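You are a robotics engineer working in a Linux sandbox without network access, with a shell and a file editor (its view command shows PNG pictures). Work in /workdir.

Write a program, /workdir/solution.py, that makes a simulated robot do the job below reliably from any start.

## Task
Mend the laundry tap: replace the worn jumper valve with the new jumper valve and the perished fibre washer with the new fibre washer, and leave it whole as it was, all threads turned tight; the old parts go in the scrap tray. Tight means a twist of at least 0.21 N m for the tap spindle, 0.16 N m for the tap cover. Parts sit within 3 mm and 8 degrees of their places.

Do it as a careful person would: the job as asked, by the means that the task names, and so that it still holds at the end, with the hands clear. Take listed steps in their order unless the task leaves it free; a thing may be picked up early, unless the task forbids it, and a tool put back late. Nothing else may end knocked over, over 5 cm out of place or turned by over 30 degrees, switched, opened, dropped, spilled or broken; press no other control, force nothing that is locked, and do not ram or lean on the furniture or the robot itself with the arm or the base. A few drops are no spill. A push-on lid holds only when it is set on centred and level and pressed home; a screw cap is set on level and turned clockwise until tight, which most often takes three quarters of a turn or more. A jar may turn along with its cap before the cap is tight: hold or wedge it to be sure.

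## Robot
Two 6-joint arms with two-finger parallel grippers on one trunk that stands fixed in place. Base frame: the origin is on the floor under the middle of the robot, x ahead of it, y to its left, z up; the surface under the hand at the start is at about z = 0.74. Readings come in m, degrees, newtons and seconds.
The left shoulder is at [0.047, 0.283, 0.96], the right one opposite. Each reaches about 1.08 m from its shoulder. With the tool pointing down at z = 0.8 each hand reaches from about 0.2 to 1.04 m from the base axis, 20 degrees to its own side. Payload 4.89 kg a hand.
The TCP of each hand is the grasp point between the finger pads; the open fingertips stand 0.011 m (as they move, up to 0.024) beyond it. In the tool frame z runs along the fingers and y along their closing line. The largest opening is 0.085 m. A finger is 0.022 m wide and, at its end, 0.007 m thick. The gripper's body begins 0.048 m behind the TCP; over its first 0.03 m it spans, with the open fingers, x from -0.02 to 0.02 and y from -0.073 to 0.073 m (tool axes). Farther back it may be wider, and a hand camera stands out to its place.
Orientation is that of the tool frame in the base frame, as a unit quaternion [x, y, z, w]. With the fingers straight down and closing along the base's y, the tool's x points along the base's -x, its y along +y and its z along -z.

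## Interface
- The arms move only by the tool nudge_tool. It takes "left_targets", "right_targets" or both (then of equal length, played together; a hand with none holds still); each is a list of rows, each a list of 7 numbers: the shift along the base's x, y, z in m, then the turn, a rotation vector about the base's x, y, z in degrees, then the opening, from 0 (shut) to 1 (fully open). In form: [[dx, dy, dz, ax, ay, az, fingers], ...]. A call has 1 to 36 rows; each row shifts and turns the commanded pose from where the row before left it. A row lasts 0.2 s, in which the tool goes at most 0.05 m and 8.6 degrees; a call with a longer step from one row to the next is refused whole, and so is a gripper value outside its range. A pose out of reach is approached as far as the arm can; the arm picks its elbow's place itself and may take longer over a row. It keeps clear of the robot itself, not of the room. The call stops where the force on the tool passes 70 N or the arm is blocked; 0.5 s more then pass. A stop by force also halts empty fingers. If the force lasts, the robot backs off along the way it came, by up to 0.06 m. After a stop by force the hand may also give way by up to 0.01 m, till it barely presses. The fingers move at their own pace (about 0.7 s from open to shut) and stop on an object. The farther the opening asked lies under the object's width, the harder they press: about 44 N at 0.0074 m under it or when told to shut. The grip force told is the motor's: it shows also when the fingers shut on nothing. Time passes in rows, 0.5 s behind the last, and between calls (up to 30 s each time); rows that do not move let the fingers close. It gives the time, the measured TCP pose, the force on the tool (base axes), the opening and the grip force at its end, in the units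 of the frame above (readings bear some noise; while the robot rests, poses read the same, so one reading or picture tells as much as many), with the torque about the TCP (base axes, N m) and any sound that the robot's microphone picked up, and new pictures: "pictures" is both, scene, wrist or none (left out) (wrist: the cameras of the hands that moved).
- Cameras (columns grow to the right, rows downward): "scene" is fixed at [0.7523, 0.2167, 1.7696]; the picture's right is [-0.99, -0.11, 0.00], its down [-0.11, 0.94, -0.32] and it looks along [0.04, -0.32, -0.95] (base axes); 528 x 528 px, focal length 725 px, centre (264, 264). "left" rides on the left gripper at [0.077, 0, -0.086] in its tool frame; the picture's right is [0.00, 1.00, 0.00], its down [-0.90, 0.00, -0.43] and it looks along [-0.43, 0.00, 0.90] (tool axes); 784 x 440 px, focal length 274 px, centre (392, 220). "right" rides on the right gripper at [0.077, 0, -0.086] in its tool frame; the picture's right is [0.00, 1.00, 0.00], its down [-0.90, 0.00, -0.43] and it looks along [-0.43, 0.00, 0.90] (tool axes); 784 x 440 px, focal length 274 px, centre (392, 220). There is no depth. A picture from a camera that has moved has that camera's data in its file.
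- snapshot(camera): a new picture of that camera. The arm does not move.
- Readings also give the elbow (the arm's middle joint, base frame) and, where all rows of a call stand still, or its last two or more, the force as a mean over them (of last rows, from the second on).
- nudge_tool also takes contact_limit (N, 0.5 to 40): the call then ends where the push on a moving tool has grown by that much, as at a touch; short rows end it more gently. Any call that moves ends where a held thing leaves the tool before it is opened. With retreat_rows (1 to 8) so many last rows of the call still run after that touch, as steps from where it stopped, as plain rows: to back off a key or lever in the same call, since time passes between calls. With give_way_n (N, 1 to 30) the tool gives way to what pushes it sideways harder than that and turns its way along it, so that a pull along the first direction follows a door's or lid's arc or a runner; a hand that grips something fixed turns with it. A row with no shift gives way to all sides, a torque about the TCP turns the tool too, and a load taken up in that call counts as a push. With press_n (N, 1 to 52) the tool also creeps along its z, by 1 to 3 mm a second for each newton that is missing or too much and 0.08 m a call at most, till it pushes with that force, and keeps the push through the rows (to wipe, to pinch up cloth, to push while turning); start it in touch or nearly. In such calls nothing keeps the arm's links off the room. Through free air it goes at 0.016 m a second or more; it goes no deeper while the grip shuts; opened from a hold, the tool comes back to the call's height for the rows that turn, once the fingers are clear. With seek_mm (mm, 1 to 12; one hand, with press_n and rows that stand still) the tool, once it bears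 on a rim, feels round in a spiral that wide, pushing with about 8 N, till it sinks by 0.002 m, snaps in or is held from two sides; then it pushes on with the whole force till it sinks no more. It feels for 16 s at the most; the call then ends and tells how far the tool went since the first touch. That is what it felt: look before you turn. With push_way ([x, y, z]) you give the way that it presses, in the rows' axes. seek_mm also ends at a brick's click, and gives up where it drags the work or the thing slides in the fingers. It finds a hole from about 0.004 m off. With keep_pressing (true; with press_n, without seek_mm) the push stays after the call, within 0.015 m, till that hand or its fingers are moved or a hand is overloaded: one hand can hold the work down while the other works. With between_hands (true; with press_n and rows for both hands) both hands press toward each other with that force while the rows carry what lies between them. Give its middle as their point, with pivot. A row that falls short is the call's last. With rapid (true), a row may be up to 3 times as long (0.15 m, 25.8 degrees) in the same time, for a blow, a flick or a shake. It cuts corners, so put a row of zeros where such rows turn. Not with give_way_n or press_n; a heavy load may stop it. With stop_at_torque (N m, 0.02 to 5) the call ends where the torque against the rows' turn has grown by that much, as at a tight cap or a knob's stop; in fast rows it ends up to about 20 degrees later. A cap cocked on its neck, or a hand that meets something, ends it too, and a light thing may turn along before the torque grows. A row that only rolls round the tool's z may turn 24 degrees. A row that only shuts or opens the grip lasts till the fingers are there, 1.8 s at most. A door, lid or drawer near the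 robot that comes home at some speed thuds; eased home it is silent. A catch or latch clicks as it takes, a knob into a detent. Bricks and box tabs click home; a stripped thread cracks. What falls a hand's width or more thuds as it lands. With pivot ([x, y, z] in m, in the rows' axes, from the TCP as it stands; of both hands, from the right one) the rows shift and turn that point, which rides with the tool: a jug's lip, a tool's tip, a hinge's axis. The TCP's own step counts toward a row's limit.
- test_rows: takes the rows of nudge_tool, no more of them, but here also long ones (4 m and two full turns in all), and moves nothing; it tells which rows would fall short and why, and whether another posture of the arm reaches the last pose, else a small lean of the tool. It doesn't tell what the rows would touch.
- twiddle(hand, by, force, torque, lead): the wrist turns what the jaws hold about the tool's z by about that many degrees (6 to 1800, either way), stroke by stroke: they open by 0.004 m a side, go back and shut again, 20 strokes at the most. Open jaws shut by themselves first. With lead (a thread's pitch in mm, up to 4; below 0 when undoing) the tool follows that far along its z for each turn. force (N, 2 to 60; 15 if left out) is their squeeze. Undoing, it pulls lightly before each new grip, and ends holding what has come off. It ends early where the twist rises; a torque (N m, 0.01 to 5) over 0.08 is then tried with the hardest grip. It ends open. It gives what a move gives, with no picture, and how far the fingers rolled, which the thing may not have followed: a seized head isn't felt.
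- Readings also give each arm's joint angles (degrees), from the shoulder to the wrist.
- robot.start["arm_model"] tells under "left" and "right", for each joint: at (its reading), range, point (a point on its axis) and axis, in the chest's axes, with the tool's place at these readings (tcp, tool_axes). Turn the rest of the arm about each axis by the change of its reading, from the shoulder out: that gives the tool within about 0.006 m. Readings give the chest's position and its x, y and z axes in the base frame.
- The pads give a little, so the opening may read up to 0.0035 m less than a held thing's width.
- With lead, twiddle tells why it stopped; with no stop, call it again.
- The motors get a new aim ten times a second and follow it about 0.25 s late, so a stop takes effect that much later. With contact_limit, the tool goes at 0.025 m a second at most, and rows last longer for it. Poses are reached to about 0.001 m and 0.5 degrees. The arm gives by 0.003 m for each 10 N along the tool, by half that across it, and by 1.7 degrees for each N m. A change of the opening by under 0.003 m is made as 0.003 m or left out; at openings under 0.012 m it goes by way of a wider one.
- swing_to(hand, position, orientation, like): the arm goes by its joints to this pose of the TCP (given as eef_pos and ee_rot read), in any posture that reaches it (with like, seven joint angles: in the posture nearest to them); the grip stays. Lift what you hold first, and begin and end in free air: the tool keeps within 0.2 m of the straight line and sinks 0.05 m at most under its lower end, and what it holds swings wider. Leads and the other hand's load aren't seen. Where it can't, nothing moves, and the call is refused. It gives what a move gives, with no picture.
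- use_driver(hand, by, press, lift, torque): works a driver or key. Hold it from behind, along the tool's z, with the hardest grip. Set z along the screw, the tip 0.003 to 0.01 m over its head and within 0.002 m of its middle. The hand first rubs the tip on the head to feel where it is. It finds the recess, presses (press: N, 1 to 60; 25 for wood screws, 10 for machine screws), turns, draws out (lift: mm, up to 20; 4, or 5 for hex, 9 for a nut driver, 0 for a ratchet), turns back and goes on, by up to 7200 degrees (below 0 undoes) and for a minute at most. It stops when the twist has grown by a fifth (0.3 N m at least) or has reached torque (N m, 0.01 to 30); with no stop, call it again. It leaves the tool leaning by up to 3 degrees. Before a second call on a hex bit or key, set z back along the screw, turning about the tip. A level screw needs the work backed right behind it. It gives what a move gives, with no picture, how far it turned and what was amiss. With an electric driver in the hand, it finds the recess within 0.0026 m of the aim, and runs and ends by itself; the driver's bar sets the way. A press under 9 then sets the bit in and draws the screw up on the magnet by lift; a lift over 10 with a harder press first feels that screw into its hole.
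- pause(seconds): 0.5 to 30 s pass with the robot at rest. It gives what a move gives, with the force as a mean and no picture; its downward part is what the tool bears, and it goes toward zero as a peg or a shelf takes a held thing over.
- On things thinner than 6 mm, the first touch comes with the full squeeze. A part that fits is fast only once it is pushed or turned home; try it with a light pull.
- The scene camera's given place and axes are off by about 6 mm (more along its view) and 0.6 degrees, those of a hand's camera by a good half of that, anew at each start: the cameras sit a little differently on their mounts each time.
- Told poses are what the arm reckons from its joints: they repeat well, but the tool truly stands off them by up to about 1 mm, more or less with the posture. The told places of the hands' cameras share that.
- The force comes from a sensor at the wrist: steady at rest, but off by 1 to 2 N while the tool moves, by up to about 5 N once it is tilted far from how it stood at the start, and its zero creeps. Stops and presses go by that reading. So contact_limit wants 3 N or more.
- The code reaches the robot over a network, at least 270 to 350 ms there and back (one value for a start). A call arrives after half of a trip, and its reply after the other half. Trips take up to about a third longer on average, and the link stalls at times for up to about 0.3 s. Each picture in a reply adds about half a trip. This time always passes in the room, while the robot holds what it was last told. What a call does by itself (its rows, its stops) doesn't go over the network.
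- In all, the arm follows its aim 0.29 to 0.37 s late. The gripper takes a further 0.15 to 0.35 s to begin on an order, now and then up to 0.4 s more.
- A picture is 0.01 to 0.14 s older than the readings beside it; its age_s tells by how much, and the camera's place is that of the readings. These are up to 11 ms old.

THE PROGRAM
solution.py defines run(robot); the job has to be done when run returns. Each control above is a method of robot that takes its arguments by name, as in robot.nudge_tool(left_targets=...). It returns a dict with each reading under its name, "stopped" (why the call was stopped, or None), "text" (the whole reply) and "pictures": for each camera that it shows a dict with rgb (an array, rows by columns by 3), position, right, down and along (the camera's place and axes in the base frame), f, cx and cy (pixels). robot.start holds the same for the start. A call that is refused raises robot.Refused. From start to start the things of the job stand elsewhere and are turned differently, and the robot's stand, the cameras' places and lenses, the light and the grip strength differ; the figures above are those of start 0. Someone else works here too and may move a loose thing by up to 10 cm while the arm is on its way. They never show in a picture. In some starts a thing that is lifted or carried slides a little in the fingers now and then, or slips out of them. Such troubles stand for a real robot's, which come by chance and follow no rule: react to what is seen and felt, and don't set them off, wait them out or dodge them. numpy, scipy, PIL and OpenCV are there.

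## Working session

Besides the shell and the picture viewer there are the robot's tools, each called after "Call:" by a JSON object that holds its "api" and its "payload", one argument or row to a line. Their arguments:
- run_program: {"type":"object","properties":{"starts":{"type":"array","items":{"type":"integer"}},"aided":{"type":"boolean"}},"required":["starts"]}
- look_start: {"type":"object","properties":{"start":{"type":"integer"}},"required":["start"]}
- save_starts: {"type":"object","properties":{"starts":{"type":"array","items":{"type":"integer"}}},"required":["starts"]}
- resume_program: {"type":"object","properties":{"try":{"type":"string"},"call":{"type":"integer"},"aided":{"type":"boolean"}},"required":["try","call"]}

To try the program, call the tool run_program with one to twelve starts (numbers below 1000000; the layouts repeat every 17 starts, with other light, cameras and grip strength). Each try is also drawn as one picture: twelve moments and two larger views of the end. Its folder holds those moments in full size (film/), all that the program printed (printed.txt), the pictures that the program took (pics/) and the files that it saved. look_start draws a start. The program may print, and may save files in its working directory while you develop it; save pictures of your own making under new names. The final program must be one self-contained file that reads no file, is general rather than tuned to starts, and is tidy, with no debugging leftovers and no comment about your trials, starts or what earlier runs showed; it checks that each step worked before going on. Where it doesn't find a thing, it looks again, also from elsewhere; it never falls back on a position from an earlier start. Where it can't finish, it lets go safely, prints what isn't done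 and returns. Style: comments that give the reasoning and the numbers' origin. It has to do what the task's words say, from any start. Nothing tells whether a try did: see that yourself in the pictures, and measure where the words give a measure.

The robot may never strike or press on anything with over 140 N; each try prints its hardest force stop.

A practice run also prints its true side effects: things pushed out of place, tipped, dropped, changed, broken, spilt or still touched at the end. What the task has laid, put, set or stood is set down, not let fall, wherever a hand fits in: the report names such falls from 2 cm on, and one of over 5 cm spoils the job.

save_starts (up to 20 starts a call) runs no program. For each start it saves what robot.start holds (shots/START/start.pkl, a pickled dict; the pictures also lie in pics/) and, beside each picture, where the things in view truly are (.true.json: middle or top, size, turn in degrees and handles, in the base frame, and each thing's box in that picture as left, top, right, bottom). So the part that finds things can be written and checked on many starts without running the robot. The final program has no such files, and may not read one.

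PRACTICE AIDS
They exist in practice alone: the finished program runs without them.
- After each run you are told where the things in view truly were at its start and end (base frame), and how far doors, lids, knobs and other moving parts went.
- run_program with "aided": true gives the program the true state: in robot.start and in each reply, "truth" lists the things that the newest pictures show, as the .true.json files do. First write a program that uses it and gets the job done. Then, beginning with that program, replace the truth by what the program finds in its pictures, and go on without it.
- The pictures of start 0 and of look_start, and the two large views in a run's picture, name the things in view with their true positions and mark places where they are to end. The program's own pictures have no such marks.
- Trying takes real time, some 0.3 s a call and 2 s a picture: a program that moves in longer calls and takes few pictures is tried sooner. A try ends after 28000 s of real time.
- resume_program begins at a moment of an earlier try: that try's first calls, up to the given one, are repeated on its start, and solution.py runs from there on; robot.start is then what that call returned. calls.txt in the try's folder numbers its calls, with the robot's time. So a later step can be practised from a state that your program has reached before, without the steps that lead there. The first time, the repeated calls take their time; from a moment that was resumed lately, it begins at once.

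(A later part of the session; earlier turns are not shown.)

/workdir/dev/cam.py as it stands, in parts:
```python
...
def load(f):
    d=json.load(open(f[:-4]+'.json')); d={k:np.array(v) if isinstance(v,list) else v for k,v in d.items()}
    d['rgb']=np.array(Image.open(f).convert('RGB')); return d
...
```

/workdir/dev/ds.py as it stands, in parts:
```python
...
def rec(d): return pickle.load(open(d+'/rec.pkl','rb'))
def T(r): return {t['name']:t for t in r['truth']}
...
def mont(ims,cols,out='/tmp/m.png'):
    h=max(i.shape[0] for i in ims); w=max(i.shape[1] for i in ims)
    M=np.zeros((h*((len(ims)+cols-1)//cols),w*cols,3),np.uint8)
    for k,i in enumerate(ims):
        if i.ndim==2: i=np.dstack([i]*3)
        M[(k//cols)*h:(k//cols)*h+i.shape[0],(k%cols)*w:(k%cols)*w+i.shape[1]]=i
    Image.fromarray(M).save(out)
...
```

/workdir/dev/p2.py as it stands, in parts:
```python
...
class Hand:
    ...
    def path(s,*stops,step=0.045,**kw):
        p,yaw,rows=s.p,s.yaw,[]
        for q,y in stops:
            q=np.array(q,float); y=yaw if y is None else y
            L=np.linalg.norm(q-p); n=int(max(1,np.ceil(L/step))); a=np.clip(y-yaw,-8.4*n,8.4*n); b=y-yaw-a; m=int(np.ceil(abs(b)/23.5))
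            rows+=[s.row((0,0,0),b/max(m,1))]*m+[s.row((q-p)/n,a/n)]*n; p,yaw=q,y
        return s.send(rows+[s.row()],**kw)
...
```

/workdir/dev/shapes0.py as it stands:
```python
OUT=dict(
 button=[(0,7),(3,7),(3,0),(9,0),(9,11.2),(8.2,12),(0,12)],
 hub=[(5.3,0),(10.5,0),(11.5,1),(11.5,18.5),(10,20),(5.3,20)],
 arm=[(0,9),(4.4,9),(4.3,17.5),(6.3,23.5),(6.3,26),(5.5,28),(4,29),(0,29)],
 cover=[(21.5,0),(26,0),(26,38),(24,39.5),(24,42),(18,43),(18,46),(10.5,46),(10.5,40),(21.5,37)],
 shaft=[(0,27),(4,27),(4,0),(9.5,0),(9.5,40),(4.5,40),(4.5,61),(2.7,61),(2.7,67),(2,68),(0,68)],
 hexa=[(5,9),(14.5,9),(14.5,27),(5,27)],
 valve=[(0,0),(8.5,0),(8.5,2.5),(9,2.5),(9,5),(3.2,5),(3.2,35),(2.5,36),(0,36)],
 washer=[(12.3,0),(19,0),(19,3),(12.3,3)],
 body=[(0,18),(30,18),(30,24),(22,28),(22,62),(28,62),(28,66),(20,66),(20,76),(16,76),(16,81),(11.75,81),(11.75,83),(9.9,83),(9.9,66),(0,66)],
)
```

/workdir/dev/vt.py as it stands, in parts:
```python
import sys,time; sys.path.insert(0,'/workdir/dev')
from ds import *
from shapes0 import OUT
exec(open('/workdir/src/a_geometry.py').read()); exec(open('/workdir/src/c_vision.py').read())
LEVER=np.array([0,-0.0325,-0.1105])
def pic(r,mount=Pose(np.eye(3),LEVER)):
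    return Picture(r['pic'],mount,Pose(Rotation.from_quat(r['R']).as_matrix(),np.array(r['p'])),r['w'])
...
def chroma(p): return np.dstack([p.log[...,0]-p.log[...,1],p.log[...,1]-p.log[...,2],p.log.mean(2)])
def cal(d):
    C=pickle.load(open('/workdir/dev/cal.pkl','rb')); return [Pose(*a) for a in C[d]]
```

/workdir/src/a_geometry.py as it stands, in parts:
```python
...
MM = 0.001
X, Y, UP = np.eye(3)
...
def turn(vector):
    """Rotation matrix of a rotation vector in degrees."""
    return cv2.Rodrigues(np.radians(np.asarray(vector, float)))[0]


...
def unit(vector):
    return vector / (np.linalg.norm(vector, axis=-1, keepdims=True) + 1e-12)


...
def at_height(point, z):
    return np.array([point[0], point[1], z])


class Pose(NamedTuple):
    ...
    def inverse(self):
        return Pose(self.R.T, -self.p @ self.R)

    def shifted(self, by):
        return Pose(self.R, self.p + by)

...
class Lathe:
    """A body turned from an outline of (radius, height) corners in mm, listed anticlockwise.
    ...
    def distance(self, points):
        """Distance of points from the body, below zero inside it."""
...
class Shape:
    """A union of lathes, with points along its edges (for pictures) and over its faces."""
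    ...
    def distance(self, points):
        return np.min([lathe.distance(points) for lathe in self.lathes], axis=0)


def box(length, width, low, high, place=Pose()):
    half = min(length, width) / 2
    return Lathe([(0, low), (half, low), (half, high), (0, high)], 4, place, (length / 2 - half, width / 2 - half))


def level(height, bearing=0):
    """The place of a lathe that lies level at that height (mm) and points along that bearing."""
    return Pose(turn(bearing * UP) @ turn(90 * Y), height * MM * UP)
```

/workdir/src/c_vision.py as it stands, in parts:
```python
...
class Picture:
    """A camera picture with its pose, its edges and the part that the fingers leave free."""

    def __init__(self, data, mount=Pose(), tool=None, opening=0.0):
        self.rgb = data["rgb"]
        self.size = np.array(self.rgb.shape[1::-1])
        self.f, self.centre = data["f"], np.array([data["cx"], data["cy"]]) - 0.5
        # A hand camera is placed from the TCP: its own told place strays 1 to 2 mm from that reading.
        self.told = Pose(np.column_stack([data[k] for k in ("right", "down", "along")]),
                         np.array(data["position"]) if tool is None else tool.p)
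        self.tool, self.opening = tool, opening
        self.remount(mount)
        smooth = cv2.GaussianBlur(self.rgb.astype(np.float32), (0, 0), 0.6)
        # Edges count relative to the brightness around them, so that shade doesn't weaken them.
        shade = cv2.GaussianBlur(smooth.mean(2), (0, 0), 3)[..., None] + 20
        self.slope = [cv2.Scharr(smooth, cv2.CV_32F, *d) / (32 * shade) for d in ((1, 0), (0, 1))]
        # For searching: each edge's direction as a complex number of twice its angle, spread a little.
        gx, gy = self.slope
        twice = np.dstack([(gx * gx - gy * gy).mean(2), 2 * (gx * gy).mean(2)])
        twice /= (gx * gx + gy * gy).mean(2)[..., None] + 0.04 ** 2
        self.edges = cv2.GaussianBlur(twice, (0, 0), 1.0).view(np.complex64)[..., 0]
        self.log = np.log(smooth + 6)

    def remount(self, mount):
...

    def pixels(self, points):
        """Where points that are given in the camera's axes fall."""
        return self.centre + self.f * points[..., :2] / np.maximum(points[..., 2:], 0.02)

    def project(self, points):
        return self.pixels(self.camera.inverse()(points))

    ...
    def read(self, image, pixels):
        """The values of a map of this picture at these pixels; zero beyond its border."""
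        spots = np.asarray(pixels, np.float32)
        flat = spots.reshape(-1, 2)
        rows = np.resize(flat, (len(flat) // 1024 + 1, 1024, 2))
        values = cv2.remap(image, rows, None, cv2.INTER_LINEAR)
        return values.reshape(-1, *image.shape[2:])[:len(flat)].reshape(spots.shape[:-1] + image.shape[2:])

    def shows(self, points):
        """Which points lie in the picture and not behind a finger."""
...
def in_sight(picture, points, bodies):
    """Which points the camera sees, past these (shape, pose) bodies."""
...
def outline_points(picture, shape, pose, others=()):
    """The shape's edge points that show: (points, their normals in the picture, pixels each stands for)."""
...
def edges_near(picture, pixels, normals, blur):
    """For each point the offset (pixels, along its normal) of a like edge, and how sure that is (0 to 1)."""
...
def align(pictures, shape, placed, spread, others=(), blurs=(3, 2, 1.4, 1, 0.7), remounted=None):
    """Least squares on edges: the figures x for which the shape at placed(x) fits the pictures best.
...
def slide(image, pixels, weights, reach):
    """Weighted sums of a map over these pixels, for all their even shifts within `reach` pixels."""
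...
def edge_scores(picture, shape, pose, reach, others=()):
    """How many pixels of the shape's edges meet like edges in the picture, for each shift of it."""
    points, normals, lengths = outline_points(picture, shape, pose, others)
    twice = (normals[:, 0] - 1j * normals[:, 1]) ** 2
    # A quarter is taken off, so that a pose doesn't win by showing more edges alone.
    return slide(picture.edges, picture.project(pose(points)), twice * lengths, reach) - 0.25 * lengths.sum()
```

```bash
cd /workdir && python - <<'E'
exec(open('dev/vt.py').read())
R=rec('runs/026_start107'); m,tap=cal('runs/024_start107')[:2]
def rect2(p,o,hx,z0,z1,ppm=7):
    v=unit(at_height(o-p.camera.p,0)); ex=np.cross(v,UP)
    gx=np.arange(-hx*ppm,hx*ppm)/ppm; gz=np.arange(z1*ppm,z0*ppm,-1)/ppm
    A,B=np.meshgrid(gx,gz); im=cv2.remap(p.rgb,p.project(o+(A[...,None]*ex+B[...,None]*UP)*MM).astype(np.float32),None,cv2.INTER_CUBIC)
    for x in range(-(hx//5)*5,hx,5):
        for z in range(0,z1,5): u,v=int((x+hx)*ppm),int((z1-z)*ppm); im[max(v-1,0):v+1,max(u-1,0):u+1]=(0,255,0) if x and z%25 else (255,0,255)
    return im
P=[pic(r,m) for r in R]
ims=[rect2(P[1],np.array([0.631,-0.078,0.749]),24,-12,76),rect2(P[1],np.array([0.666,-0.131,0.749]),16,-12,76),rect2(P[3],np.array([0.59,-0.148,0.749]),32,-12,76),rect2(P[1],tap.p,50,0,88)]
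Image.fromarray(np.vstack([np.hstack(ims),np.pad(np.hstack([P[1].rgb,P[2].rgb]),((0,0),(0,sum(i.shape[1] for i in ims)-1568),(0,0)))])).save('/tmp/m.png')
E
```

```text
(no output)
```

View /tmp/m.png

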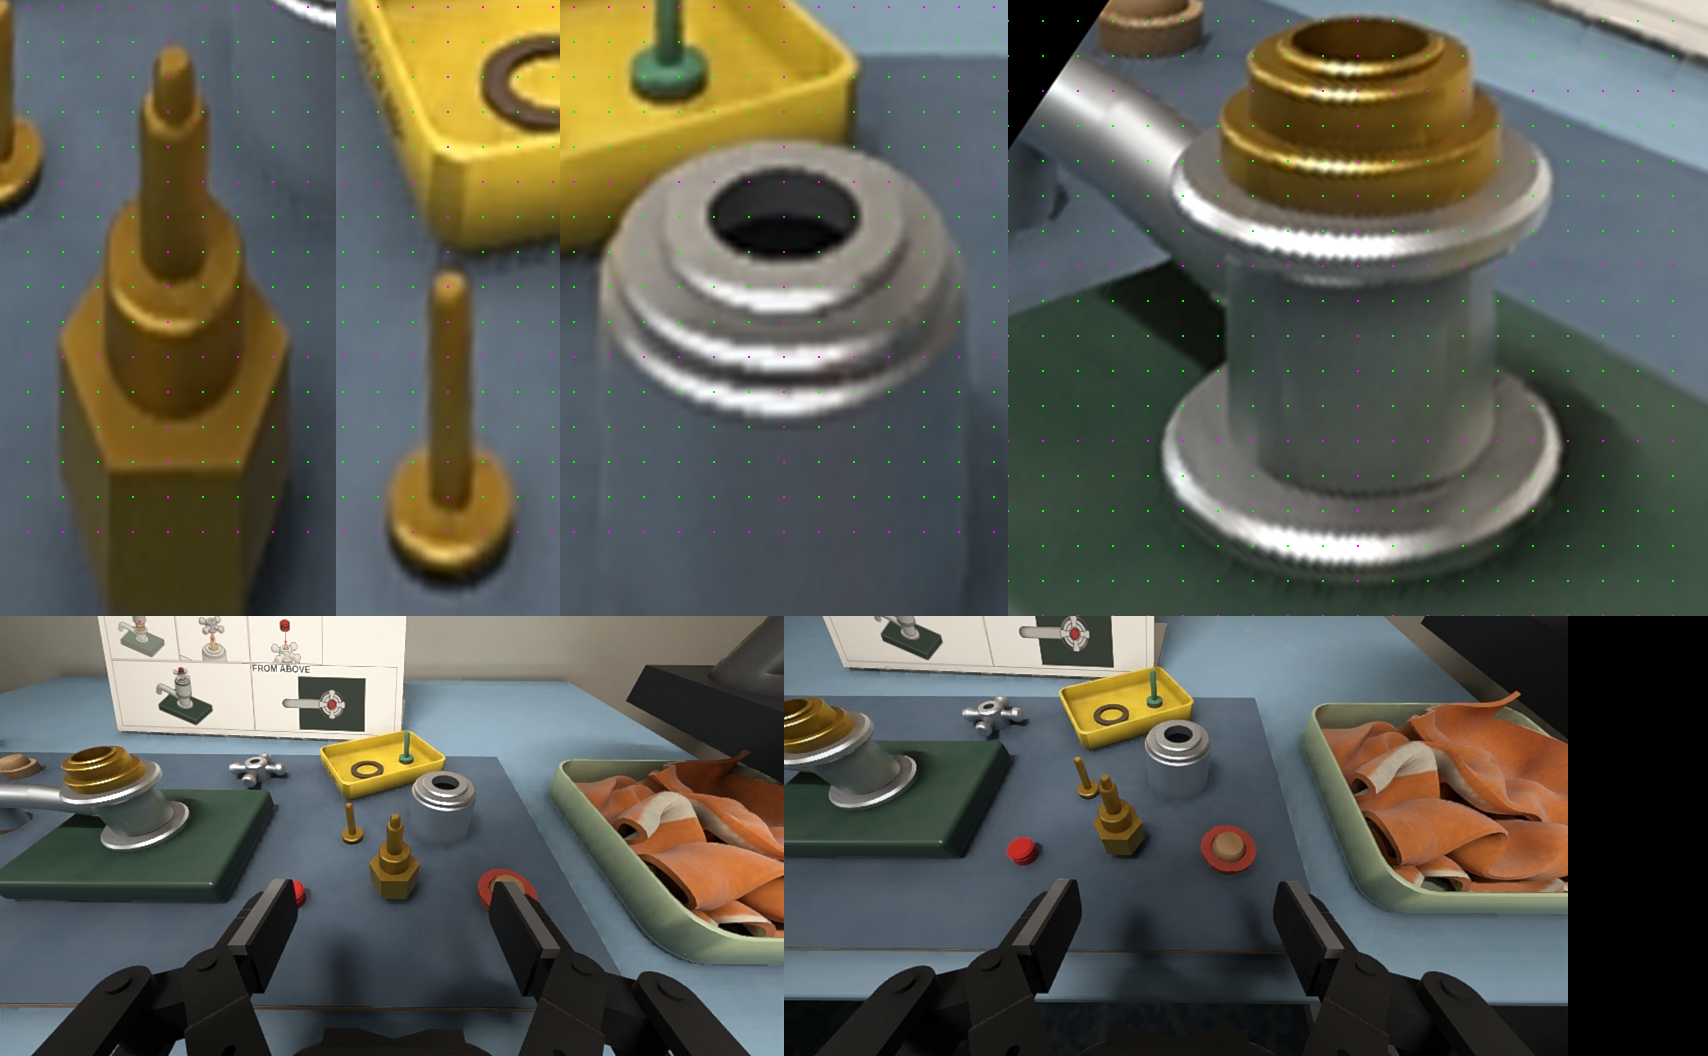

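```bash
cd /workdir && python - <<'E'
exec(open('dev/vt.py').read())
import json
def samp(p,pts):
    v=p.read(chroma(p),p.project(pts))[p.shows(pts)]
    return np.median(v,0) if len(v)>5 else np.full(3,np.nan)
g=np.mgrid[-1:1:9j,-1:1:9j].reshape(2,-1).T
def regions(t):
    tap=np.array(t['tap button']['centre']); o={}
    o['board']=at_height(tap,0.749)+np.c_[g*[0.05,0.07]+[-0.16,0],0*g[:,0]]
    o['plate']=at_height(tap,0.767)+np.c_[g*[0.065,0.045],0*g[:,0]]
    o['table']=at_height(tap,0.74)+np.c_[g*[0.04,0.01]+[-0.3,-0.2],0*g[:,0]]
    o['tray']=at_height(np.array(t['scrap tray']['centre']),0.753)+np.c_[g*0.025,0*g[:,0]]
    if 'tap leaflet' in t:
        L=t['tap leaflet']; P=Pose(turn((L['yaw']-180)*UP),at_height(np.array(L['centre']),0.74))
        s=(g[:,1]+1)/4+0.05; o['leaf']=P(np.c_[g[:,0]*0.18,0.0965-0.1345*s,0.265*s])
    return o
S=[];W=[]
for f in sorted(glob.glob('shots/*/start.pkl')):
    d=pickle.load(open(f,'rb')); t={x['name']:x for x in (lambda j:j['things'] if isinstance(j,dict) else j)(json.load(open(glob.glob(f[:-9]+'pics/*scene.true.json')[0])))}
    if 'tap button' not in t or 'scrap tray' not in t or 'tap leaflet' not in t: print('missing',f,list(t)); continue
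    p=Picture(d['pictures']['scene']); S.append([samp(p,v) for v in regions(t).values()]+[np.median(chroma(p).reshape(-1,3),0)])
for d in sorted(glob.glob('runs/025_*')):
    R=rec(d); t={}
    for r in R[:9]: t.update(T(r))
    for r in R:
        if r['tag']=='survey0': p=pic(r,cal(d)[0]); W.append([samp(p,v) for v in regions(t).values()]+[np.median(chroma(p).reshape(-1,3),0)])
np.set_printoptions(precision=2,suppress=True,linewidth=200)
for A in (np.array(S),np.array(W)):
    print(len(A))
    for k,n in enumerate(['board','plate','table','tray','leaf','all']):
        print(n,'raw',np.nanpercentile(A[:,k],[0,50,100],axis=0).T.tolist().__repr__() and np.nanpercentile(A[:,k],[0,50,100],axis=0).T.ravel(),'rel',np.nanpercentile(A[:,k]-A[:,0],[0,50,100],axis=0).T.ravel())
E
```

```text
missing shots/0/start.pkl ['jumper valve', 'fibre washer', 'cross handle', 'tap spindle', 'tap cover', 'tap button', 'tap scrap', 'scrap tray']
missing shots/1/start.pkl ['jumper valve', 'fibre washer', 'cross handle', 'tap cover', 'tap button', 'tap scrap', 'scrap tray', 'apricot towel', 'towel basket']
missing shots/11/start.pkl ['jumper valve', 'fibre washer', 'cross handle', 'tap spindle', 'tap cover', 'tap button', 'tap scrap', 'tap leaflet']
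missing shots/17/start.pkl ['jumper valve', 'fibre washer', 'cross handle', 'tap spindle', 'tap cover', 'tap button', 'tap scrap', 'scrap tray']
missing shots/2/start.pkl ['jumper valve', 'fibre washer', 'cross handle', 'tap cover', 'tap button', 'tap scrap', 'tap leaflet']
missing shots/26/start.pkl ['jumper valve', 'fibre washer', 'cross handle', 'tap spindle', 'tap cover', 'tap button', 'tap scrap', 'tap leaflet']
missing shots/43/start.pkl ['jumper valve', 'fibre washer', 'cross handle', 'tap spindle', 'tap cover', 'tap button', 'tap scrap', 'scrap tray', 'apricot towel', 'towel basket']
25
board raw [-0.22 -0.13  0.19 -0.18 -0.09  0.85  4.5   4.75  5.05] rel [0. 0. 0. 0. 0. 0. 0. 0. 0.]
plate raw [-0.25 -0.16 -0.06  0.05  0.14  0.2   4.27  4.5   4.97] rel [-0.31 -0.03  0.03 -0.67  0.23  0.25 -0.42 -0.26 -0.04]
table raw [-0.25 -0.17 -0.11 -0.15 -0.07 -0.01  4.9   5.08  5.33] rel [-0.32 -0.03 -0.02 -0.88  0.03  0.03  0.22  0.35  0.56]
tray raw [0.   0.15 0.24 0.65 0.98 1.19 4.81 5.03 5.34] rel [0.   0.3  0.32 0.09 1.1  1.26 0.21 0.29 0.42]
leaf raw [-0.04  0.02  0.08  0.01  0.06  0.14  5.28  5.42  5.55] rel [-0.16  0.16  0.18 -0.74  0.16  0.19  0.45  0.67  0.89]
all raw [-0.2  -0.12  0.06 -0.13 -0.05  0.07  4.49  4.74  5.01] rel [-0.29  0.01  0.16 -0.84  0.05  0.15 -0.25 -0.02  0.13]
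84
board raw [-0.17 -0.12  0.21 -0.13 -0.08  1.07  4.36  4.73  4.99] rel [0. 0. 0. 0. 0. 0. 0. 0. 0.]
plate raw [-0.22 -0.09  0.09  0.04  0.12  0.22  4.21  4.56  5.1 ] rel [-0.37  0.01  0.12 -0.89  0.18  0.26 -0.41 -0.23  0.21]
table raw [-0.21 -0.14  0.18 -0.1  -0.06  0.47  4.6   4.96  5.33] rel [-0.35 -0.03  0.2  -1.08  0.02  0.5  -0.14  0.19  0.53]
tray raw [0.02 0.16 0.32 0.44 0.98 1.26 4.38 5.04 5.4 ] rel [-0.02  0.25  0.34 -0.    1.03  1.3  -0.43  0.32  0.56]
leaf raw [-0.01  0.05  0.15  0.04  0.09  0.15  4.75  5.23  5.52] rel [-0.21  0.16  0.18 -0.96  0.17  0.19  0.03  0.48  0.93]
all raw [-0.09 -0.01  0.11 -0.01  0.06  0.13  4.09  4.55  4.91] rel [-0.25  0.1   0.17 -0.98  0.14  0.18 -0.64 -0.19  0.09]
```

```bash
cd /workdir && cat > src/b_things.py <<'E'


# ---------------------------------------------------------------- the things of the job
# Outlines are in mm, measured in close pictures from above and from the side. Heights on the
# tap count from the board that its plate stands on.

# Colours as ranges of warmth (log R/B), greenness (log GG/RB) and lightness (mean log), each
# taken relative to the blue board, which cancels a camera's cast and the light.
BOARD_COLOUR = np.array([-0.22, 0.04, 4.75])
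COLOURS = {
    "board": ((-0.12, 0.12), (-0.09, 0.10), (-0.7, 0.6)),
    "red": ((0.7, 3), (-3, -0.35), (-2, 1)),
    "brass": ((0.75, 3), (0.15, 2), (-1.6, 0.45)),
    "chrome": ((0.11, 0.5), (-0.12, 0.12), (-0.5, 2)),
    "verdigris": ((-0.25, 0.6), (0.38, 2), (-1.6, 0.5)),
    "brown": ((0.35, 1.1), (-0.3, 0.2), (-1.6, -0.25)),
    "green": ((-0.05, 0.45), (0.14, 0.45), (-1, 0.3)),
    "yellow": ((0.7, 3), (0.3, 2), (-0.2, 1)),
    "paper": ((0.13, 0.6), (-0.12, 0.12), (0.2, 2)),
}

HANDLE_ARM = [(0, 9), (4.4, 9), (4.3, 17.5), (6.3, 23.5), (6.3, 26), (5.5, 28), (4, 29), (0, 29)]
VALVE_SHAPE = Shape(Lathe([(0, 0), (8.5, 0), (9, 2.5), (9, 5), (3.2, 5), (3.2, 35), (2.5, 36), (0, 36)], 24))
WASHER_SHAPE = Shape(Lathe([(12.3, 0), (19, 0), (19, 3), (12.3, 3)]))
TAP_SHAPE = Shape(box(150, 110, 0, 17), Lathe([(0, 48), (9.5, 48), (9.5, 113), (0, 113)], 16, level(48)),
                  Lathe([(0, 17), (28, 17), (28, 23.5), (19, 24), (19, 60), (27, 60), (27, 66), (20, 66), (20, 74.5),
                         (16, 74.5), (16, 80.7), (11.75, 80.7), (11.75, 83), (9.9, 83), (9.9, 66), (0, 66)]),
                  Lathe([(0, 19), (9.5, 19), (9.5, 48), (0, 48)], 16, level(48)))
TRAY_SHAPE = Shape(Lathe([(0, 0), (45, 0), (45, 22), (42, 22), (42, 4), (0, 4)], 4, longer=(0, 15)), spacing=5 * MM)
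# The leaflet is a sheet that leans back on a prop; its origin is the middle of its foot.
LEAFLET_SHAPE = Shape(box(420, 4, 0, 297, Pose(turn(27 * X))), spacing=20 * MM)
PEG_SHAPE = Shape(Lathe([(0, -10), (17, -10), (17, 0), (11, 0), (11, 8), (0, 8)]))      # under the new washer
TAP_TOP = 148 * MM


class Part(NamedTuple):
    name: str
    shape: Shape
    colour: str
    seat: float             # the height of its foot on the tap
    entry: float            # the height of what it has to pass over on the way there
    width: float            # across the grip
    band: tuple             # from where to where along its axis it has that width
    tips: float             # where the fingertips are on it for fitting, from its foot
    lying: float = None     # the tilt at which it rests on its side
    repeat: int = 0         # degrees from one flat or arm to the next; 0 if it is round
    tight: float = 0        # the twist that its thread needs, in N m


def part(name, shape, colour, seat, entry, width, band, tips, **more):
    return Part(name, shape, colour, seat * MM, entry * MM, width * MM, (band[0] * MM, band[1] * MM), tips * MM, **more)


BUTTON = part("tap button", Shape(Lathe([(0, 8), (3, 8), (3, 0), (9, 0), (9, 7.5), (8.3, 8.5), (9, 9.5), (9, 11.3), (8.2, 12), (0, 12)], 24)),
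              "red", 136, 143, 18, (0, 12), 1.5, lying=90)
HANDLE = part("cross handle", Shape(Lathe([(5.3, 0), (10.8, 0), (11.5, 0.7), (11.5, 18.5), (10, 20), (5.3, 20)]),
                                    *(Lathe(HANDLE_ARM, 20, level(11, bearing)) for bearing in (0, 90, 180, 270))),
              "chrome", 116, 143, 58, (7, 15), 2, repeat=90)
COVER = part("tap cover", Shape(Lathe([(21.5, 0), (26, 0), (26, 37), (23.5, 38), (23.5, 42), (17, 42), (17, 46), (10.5, 46),
                                       (10.5, 40), (21.5, 37)])),
             "chrome", 66, 143, 52, (0, 37), 14.5, lying=90, tight=0.16)
SPINDLE = part("tap spindle", Shape(Lathe([(0, 27), (4, 27), (4, 0), (9.5, 0), (9.5, 40), (4.6, 40), (4.6, 61), (2.7, 61), (2.7, 67),
                                           (2, 68), (0, 68)], 24), Lathe([(5, 9), (14.5, 9), (14.5, 27), (5, 27)], 6)),
               "brass", 75, 102, 29, (9, 27), 12, lying=90, repeat=60, tight=0.21)
OLD_VALVE = part("worn jumper valve", VALVE_SHAPE, "verdigris", 66, 83, 6.4, (6, 35), 20.3, lying=101)
NEW_VALVE = OLD_VALVE._replace(name="jumper valve", colour="brass")
OLD_WASHER = part("perished fibre washer", WASHER_SHAPE, "brown", 80.7, 102, 38, (0, 3), -4.5)
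NEW_WASHER = OLD_WASHER._replace(name="fibre washer", colour="red")
E
python - <<'E'
s=open('/workdir/src/b_things.py').read()
s=s.replace('''TAP_SHAPE = Shape(box(150, 110, 0, 17), Lathe([(0, 48), (9.5, 48), (9.5, 113), (0, 113)], 16, level(48)),''','''TAP_SHAPE = Shape(box(150, 110, 0, 17), Lathe([(0, 19), (9.5, 19), (9.5, 108), (0, 113)], 16, level(48)),''').replace('''(0, 66)]),
                  Lathe([(0, 19), (9.5, 19), (9.5, 48), (0, 48)], 16, level(48)))''','''(0, 66)]))''')
open('/workdir/src/b_things.py','w').write(s)
s=open('/workdir/src/c_vision.py').read()
s=s.replace('''        self.log = np.log(smooth + 6)
''','''        self.tone = np.log(smooth + 6) @ np.float32([[1, -1, 1 / 3], [0, 2, 1 / 3], [-1, -1, 1 / 3]])
        self.board_colour = board_colour
''').replace('''mount=Pose(), tool=None, opening=0.0):''','''mount=Pose(), tool=None, opening=0.0, board_colour=BOARD_COLOUR):''')
s=s.replace('''    def pixels(self, points):''','''    def coloured(self, colour):
        """A map that is 1 where the picture has that colour and 0 elsewhere."""
        low, high = np.array(COLOURS[colour]).T + self.board_colour
        return cv2.inRange(self.tone, low, high).astype(np.float32) / 255

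    def pixels(self, points):''')
open('/workdir/src/c_vision.py','w').write(s)
E
cat > src/c2_search.py <<'E'


# ---------------------------------------------------------------- finding things

def grid(middle, reach, step):
    """Points in a box about `middle` that reaches that far to each side, as an array of x by y by z."""
    lines = [m + step * np.arange(-round(r / step), round(r / step) + 1) for m, r in zip(middle, reach)]
    return np.stack(np.meshgrid(*lines, indexing="ij"), -1).astype(np.float32)


def votes(pictures, maps, points):
    """The mean of the maps at each point, over the pictures that show it, and how many those are."""
    total = count = 0
    for picture, image in zip(pictures, maps):
        seen = picture.read(np.dstack([image * picture.free, picture.free]), picture.project(points))
        total, count = total + seen[..., 0], count + seen[..., 1]
    return total / np.maximum(count, 0.5), count


def place_by_colour(pictures, colour, inside, outside, middle, reach, yaws):
    """Where a big upright thing stands: its `inside` points have the colour and its `outside` points don't.

    Gives the pose and the difference between the two shares, which is near 1 for a good match.
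    """
    maps = [picture.coloured(colour) for picture in pictures]
    for step in (15 * MM, 3 * MM):
        places, found = grid(middle, (*reach, 0), step).reshape(-1, 3), []
        for yaw in yaws:
            shares = [votes(pictures, maps, places[:, None] + np.float32(points @ turn(yaw * UP).T))[0].mean(1)
                      for points in (inside, outside)]
            contrast = shares[0] - shares[1]
            found.append((contrast.max(), yaw, places[contrast.argmax()]))
        contrast, yaw, middle = max(found, key=lambda entry: entry[0])
        reach, yaws = (15 * MM, 15 * MM), yaw + np.arange(-10, 11, 2)
    return Pose(turn(yaw * UP), np.array(middle, float)), contrast


def rectangle(length, width, height):
    """Points round a level rectangle with these measures in mm."""
    side = np.linspace(-1, 1, 4, endpoint=False)
    corners = np.concatenate([[(s, -1), (1, s), (-s, 1), (-1, -s)] for s in side])
    return np.column_stack([corners * [length / 2, width / 2], np.full(len(corners), height)]) * MM


def colour_spots(pictures, part, middle, reach, others):
    """The places, best first, where most pictures agree on the part's colour and no known thing stands."""
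    step = 4 * MM
    points = grid(middle, reach, step)
    maps = [cv2.dilate(picture.coloured(part.colour), np.ones((3, 3))) for picture in pictures]
    share, count = votes(pictures, maps, points)
    solid = np.clip(2 * share - 1, 0, 1) * np.clip(count - 1, 0, 2)
    for shape, pose in others:
        solid[solid > 0] *= shape.distance(pose.inverse()(points[solid > 0])) > 3 * MM
    size = part.shape.radius / step
    dense = ndimage.gaussian_filter(solid, size / 2, mode="constant")
    peaks = (dense == ndimage.maximum_filter(dense, int(size) | 1)) & (dense > 0.01)
    return points[peaks][np.argsort(-dense[peaks])].astype(float)


def showing_faces(picture, shape, pose, others):
    """The middles of the shape's faces that show, and the area of each in pixels."""
    middles, areas = pose(shape.faces[:, 0]), shape.faces[:, 1] @ pose.R.T
    to_camera = picture.camera.p - middles
    pixels = (areas * to_camera).sum(1) * picture.f ** 2 / np.linalg.norm(to_camera, axis=1) ** 3
    which = np.flatnonzero(pixels > 0)
    which = which[in_sight(picture, middles[which], [(shape, pose), *others])]
    return middles[which], pixels[which]


def agreement(pictures, shape, pose, others=(), colour=None):
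    """How well the pictures bear a pose out: pixels of outline in view, the share of them that lie on an
    edge, and the share of the surface that has the colour."""
    outline, surface = np.zeros(2), np.zeros(2)
    for picture in pictures:
        points, normals, lengths = outline_points(picture, shape, pose, others)
        if len(points):
            outline += lengths.sum(), lengths @ edges_near(picture, picture.project(pose(points)), normals, 0.8)[1]
        if colour:
            middles, areas = showing_faces(picture, shape, pose, others)
            surface += areas.sum(), areas @ picture.read(picture.coloured(colour), picture.project(middles))
    return outline[0], outline[1] / max(outline[0], 1), surface[1] / max(surface[0], 1)


def refine(pictures, shape, pose, others=(), shift=(3, 3, 3), rotation=(8, 8, 8), **options):
    """The pose nearby that fits best, if it may stray by so many mm and degrees along the base's axes."""
    middle = pose(shape.middle)

    def placed(x):
        R = turn(x[3:]) @ pose.R
        return Pose(R, middle + x[:3] * MM - R @ shape.middle)

    return placed(align(pictures, shape, placed, np.maximum([*shift, *rotation], 1e-3), others, **options))


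def orientations(part, step=18):
    """Orientations that cover every way in which the part can look different."""
    tilts = np.arange(0, 91 if part.shape is WASHER_SHAPE else 181, step)
    rolls = np.arange(0, part.repeat, 20 if part.repeat == 60 else step) if part.repeat else [0]
    return [turn(bearing * UP) @ turn(tilt * Y) @ turn(roll * UP) for tilt in tilts for roll in rolls
            for bearing in np.linspace(0, 360, max(round(360 * np.sin(np.radians(tilt)) / step), 1), endpoint=False)]


def guesses(pictures, part, near, reach, others, floor):
    """Poses of the part within `reach` of a point, best first: each orientation is slid over each picture."""
    shape = part.shape
    middles = grid(near, [reach] * 3, 1.5 * MM).reshape(-1, 3)
    views = []
    for picture in pictures:
        shifts = np.round((picture.project(middles) - picture.project(near)) / 2).astype(int)
        span = abs(shifts).max()
        views.append((picture, picture.coloured(part.colour), 2 * span, (shifts + span) @ [1, 2 * span + 1]))
    found = []
    for R in orientations(part):
        pose, total = Pose(R, near - R @ shape.middle), 0
        for picture, coloured, span, index in views:
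            faces, areas = showing_faces(picture, shape, pose, others)
            # Seven pixels of the right colour count as much as one of edge.
            scores = (edge_scores(picture, shape, pose, span, others)
                      + 0.15 * (slide(coloured, picture.project(faces), areas, span) - 0.5 * areas.sum()))
            total = total + scores.ravel()[index]
        total = np.where(middles[:, 2] - near[2] + pose(shape.points)[:, 2].min() > floor - 4 * MM, total, -np.inf)
        found.append((total.max(), pose.shifted(middles[total.argmax()] - near)))
    return [pose for _, pose in sorted(found, key=lambda entry: -entry[0])]
E
cat > dev/v2.py <<'E'
import sys,time; sys.path.insert(0,'/workdir/dev')
from ds import *
for f in ('a_geometry','b_things','c_vision','c2_search'): exec(compile(open(f'/workdir/src/{f}.py').read(),f,'exec'))
LEVER=np.array([0,-0.0325,-0.1105])
PARTS={p.name:p for p in (BUTTON,HANDLE,COVER,SPINDLE,OLD_VALVE,NEW_VALVE,OLD_WASHER,NEW_WASHER)}
def cal(d):
    C=pickle.load(open('/workdir/dev/cal.pkl','rb')); return [Pose(*a) for a in C[d]]
class Run:
    def __init__(s,d):
        s.R=rec(d); s.mount,s.tap=cal(d)[:2]; s.bc=BOARD_COLOUR; s.d=d
        if s.tap.R[0,0]<0: s.tap=Pose(s.tap.R@turn(180*UP),s.tap.p)
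        ring=s.tap(np.concatenate([rectangle(190,150,0),rectangle(220,170,0)]))
        s.bc=np.median(np.concatenate([p.read(p.tone,p.project(ring))[p.shows(ring)] for p in s.pics('calib')]),0)
    def pic(s,r): return Picture(r['pic'],s.mount,Pose(Rotation.from_quat(r['R']).as_matrix(),np.array(r['p'])),r['w'],s.bc)
    def recs(s,tag): return [r for r in s.R if r['tag']==tag]
    def pics(s,tag): return [s.pic(r) for r in s.recs(tag)]
    def truth(s,*tags):
        t={}
        for r in s.R:
            if r['tag'] in tags: t.update(T(r))
        return t
def overlay(p,shape,pose,others=(),half=None,out=300,raw=False):
    c=pose(shape.middle); u,v=p.project(c); half=half or int(shape.radius*1.25*p.f/p.camera.inverse()(c)[2])+6; sc=out/2/half
    M=np.array([[sc,0,-(u-half)*sc],[0,sc,-(v-half)*sc]]); im=cv2.warpAffine(p.rgb,M,(out,out),flags=cv2.INTER_CUBIC)
    if raw: return im
    pts,n,l=outline_points(p,shape,pose,others)
    if len(pts):
        px=p.project(pose(pts)); o,s=edges_near(p,px,n,0.8)
        for q,k in zip(px*sc+M[:,2],s): cv2.circle(im,(int(q[0]*8),int(q[1]*8)),8,(0,255,0) if k>0.35 else (255,0,255),-1,cv2.LINE_AA,3)
    return im
def label(im,t): cv2.putText(im,t,(2,11),0,0.38,(255,255,255),1,cv2.LINE_AA); return im
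np.set_printoptions(precision=2,suppress=True,linewidth=200)
E
cat > dev/t_big.py <<'E'
exec(open('dev/v2.py').read())
LF=Pose(turn(27*X))
def leaf_pts():
    ins=LF(np.array([(x,2,z) for x in (-200,-100,0,100,200) for z in (6,12,60,140)])*MM)
    out=np.concatenate([np.array([(x,y,0) for x in (-200,-100,0,100,200) for y in (8,18)])*MM,LF(np.array([(x,2,z) for x in (-222,222) for z in (10,40,80,140)])*MM)])
    return ins,out
ims=[]
for d in sorted(glob.glob('runs/025_*')):
    r=Run(d); t=r.truth('start','clear','survey0'); sc=Picture(r.recs('clear')[0]['pic']); P=r.pics('survey0'); t0=time.time()
    tap,c=place_by_colour([sc],'green',np.r_[rectangle(135,95,18),rectangle(110,75,18)],rectangle(180,140,9),np.array([0.7,-0.1,0.749]),(0.35,0.4),np.arange(-90,90,15)); t1=time.time()
    tray,c2=place_by_colour(P,'yellow',np.r_[rectangle(84,114,20),rectangle(50,70,5)],rectangle(104,134,14),r.tap.p+[-0.1,-0.05,0],(0.3,0.22),np.arange(-90,90,15)); t2=time.time()
    tray2=refine(P,TRAY_SHAPE,tray,shift=(4,4,0),rotation=(0,0,4))
    leaf,c3=place_by_colour(P,'paper',*leaf_pts(),r.tap.p+[0,-0.25,-0.009],(0.25,0.2),np.arange(-40,41,10)); t3=time.time()
    yaw=lambda p:np.degrees(np.arctan2(p.R[1,0],p.R[0,0]))
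    L=t['tap leaflet']; LT=Pose(turn((L['yaw']-180)*UP),at_height(np.array(L['centre']),0.74))(np.array([0,0.0965,0]))
    print(d[-3:],'tap',(tap.p-r.tap.p)[:2]/MM,round(yaw(tap)),'%.2f'%c,'tray',(tray.p-t['scrap tray']['centre'])[:2]/MM,(tray2.p-t['scrap tray']['centre'])[:2]/MM,round((yaw(tray2)-t['scrap tray']['yaw']+90)%180-90),'%.2f'%c2,np.array(agreement(P,TRAY_SHAPE,tray2,(),'yellow')),'leaf',(leaf.p-LT)[:2]/MM,round((yaw(leaf)-L['yaw']+90)%180-90),'%.2f'%c3,'t %.1f %.1f %.1f'%(t1-t0,t2-t1,t3-t2))
    if len(ims)<8: ims+=[overlay(P[1],TRAY_SHAPE,tray2,out=380),overlay(P[3],LEAFLET_SHAPE,leaf,out=380,half=300),overlay(P[3],TAP_SHAPE,r.tap,out=380),overlay(P[6],TAP_SHAPE,r.tap,out=380)]
mont(ims,4)
E
python dev/t_big.py
```

```text
121 tap [11.75 10.96] 2 0.88 tray [2.25 1.04] [1.46 0.46] 4 0.66 [3750.52    0.34    0.77] leaf [ 2.04 -4.24] -1 0.85 t 0.1 0.3 0.2
122 tap [0.04 0.26] 0 0.84 tray [-0.04 -0.26] [-0.25  0.41] 0 0.82 [3926.72    0.58    0.8 ] leaf [-6.1   0.37] 1 0.95 t 0.1 0.3 0.2
123 tap [-3.38  7.89] -4 0.74 tray [3.38 1.11] [1.57 0.55] 0 0.84 [7174.43    0.5     0.85] leaf [-2.44  0.33] 0 0.90 t 0.1 0.3 0.2
125 tap [-14.72  -0.67] -2 0.90 tray [-0.28  1.67] [-0.35 -0.13] 0 0.88 [4659.43    0.56    0.9 ] leaf [-5.71 -1.89] 0 0.95 t 0.1 0.3 0.2
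126 tap [-2.9   1.32] 0 0.87 tray [2.9  1.68] [1.13 0.81] -2 0.85 [6054.38    0.42    0.87] leaf [-4.75 -3.95] 0 0.95 t 0.1 0.3 0.2
127 tap [-8.9   6.28] 8 0.95 tray [ 1.9  -0.28] [ 0.3  -0.36] 0 0.74 [5157.24    0.53    0.69] leaf [ 7.25 -2.91] 0 0.71 t 0.1 0.3 0.2
128 tap [-0.06 -3.81] 0 0.94 tray [ 0.06 -0.19] [0.27 0.08] 0 0.94 [3777.9     0.56    0.9 ] leaf [ 3.47 -0.91] -1 0.90 t 0.1 0.3 0.2
129 tap [-3.44 -4.2 ] -4 0.87 tray [3.44 3.2 ] [1.57 1.62] 0 0.84 [3918.08    0.53    0.88] leaf [ 6.81 -0.24] 0 0.74 t 0.1 0.3 0.2
130 tap [-5.57 -0.75] -2 0.91 tray [2.57 0.75] [0.44 0.78] 1 0.80 [3917.29    0.54    0.86] leaf [ 2.14 -0.81] 0 0.73 t 0.1 0.3 0.2
131 tap [ 0.29 -3.15] 0 0.81 tray [0.71 0.15] [-0.4   0.22] 0 0.86 [3939.19    0.57    0.85] leaf [-4.39 -2.17] -1 0.96 t 0.1 0.3 0.2
132 tap [ 3.07 -2.64] 4 0.88 tray [1.93 1.64] [ 0.11 -0.23] 0 0.86 [6108.57    0.57    0.84] leaf [-4.7 -3.8] 0 0.70 t 0.1 0.3 0.2
134 tap [-15.06  -3.94] 2 0.92 tray [-0.94 -2.06] [-0.55 -1.94] -16 0.57 [4476.94    0.14    0.78] leaf [-6.94 -2.56] 0 0.98 t 0.1 0.3 0.2
```

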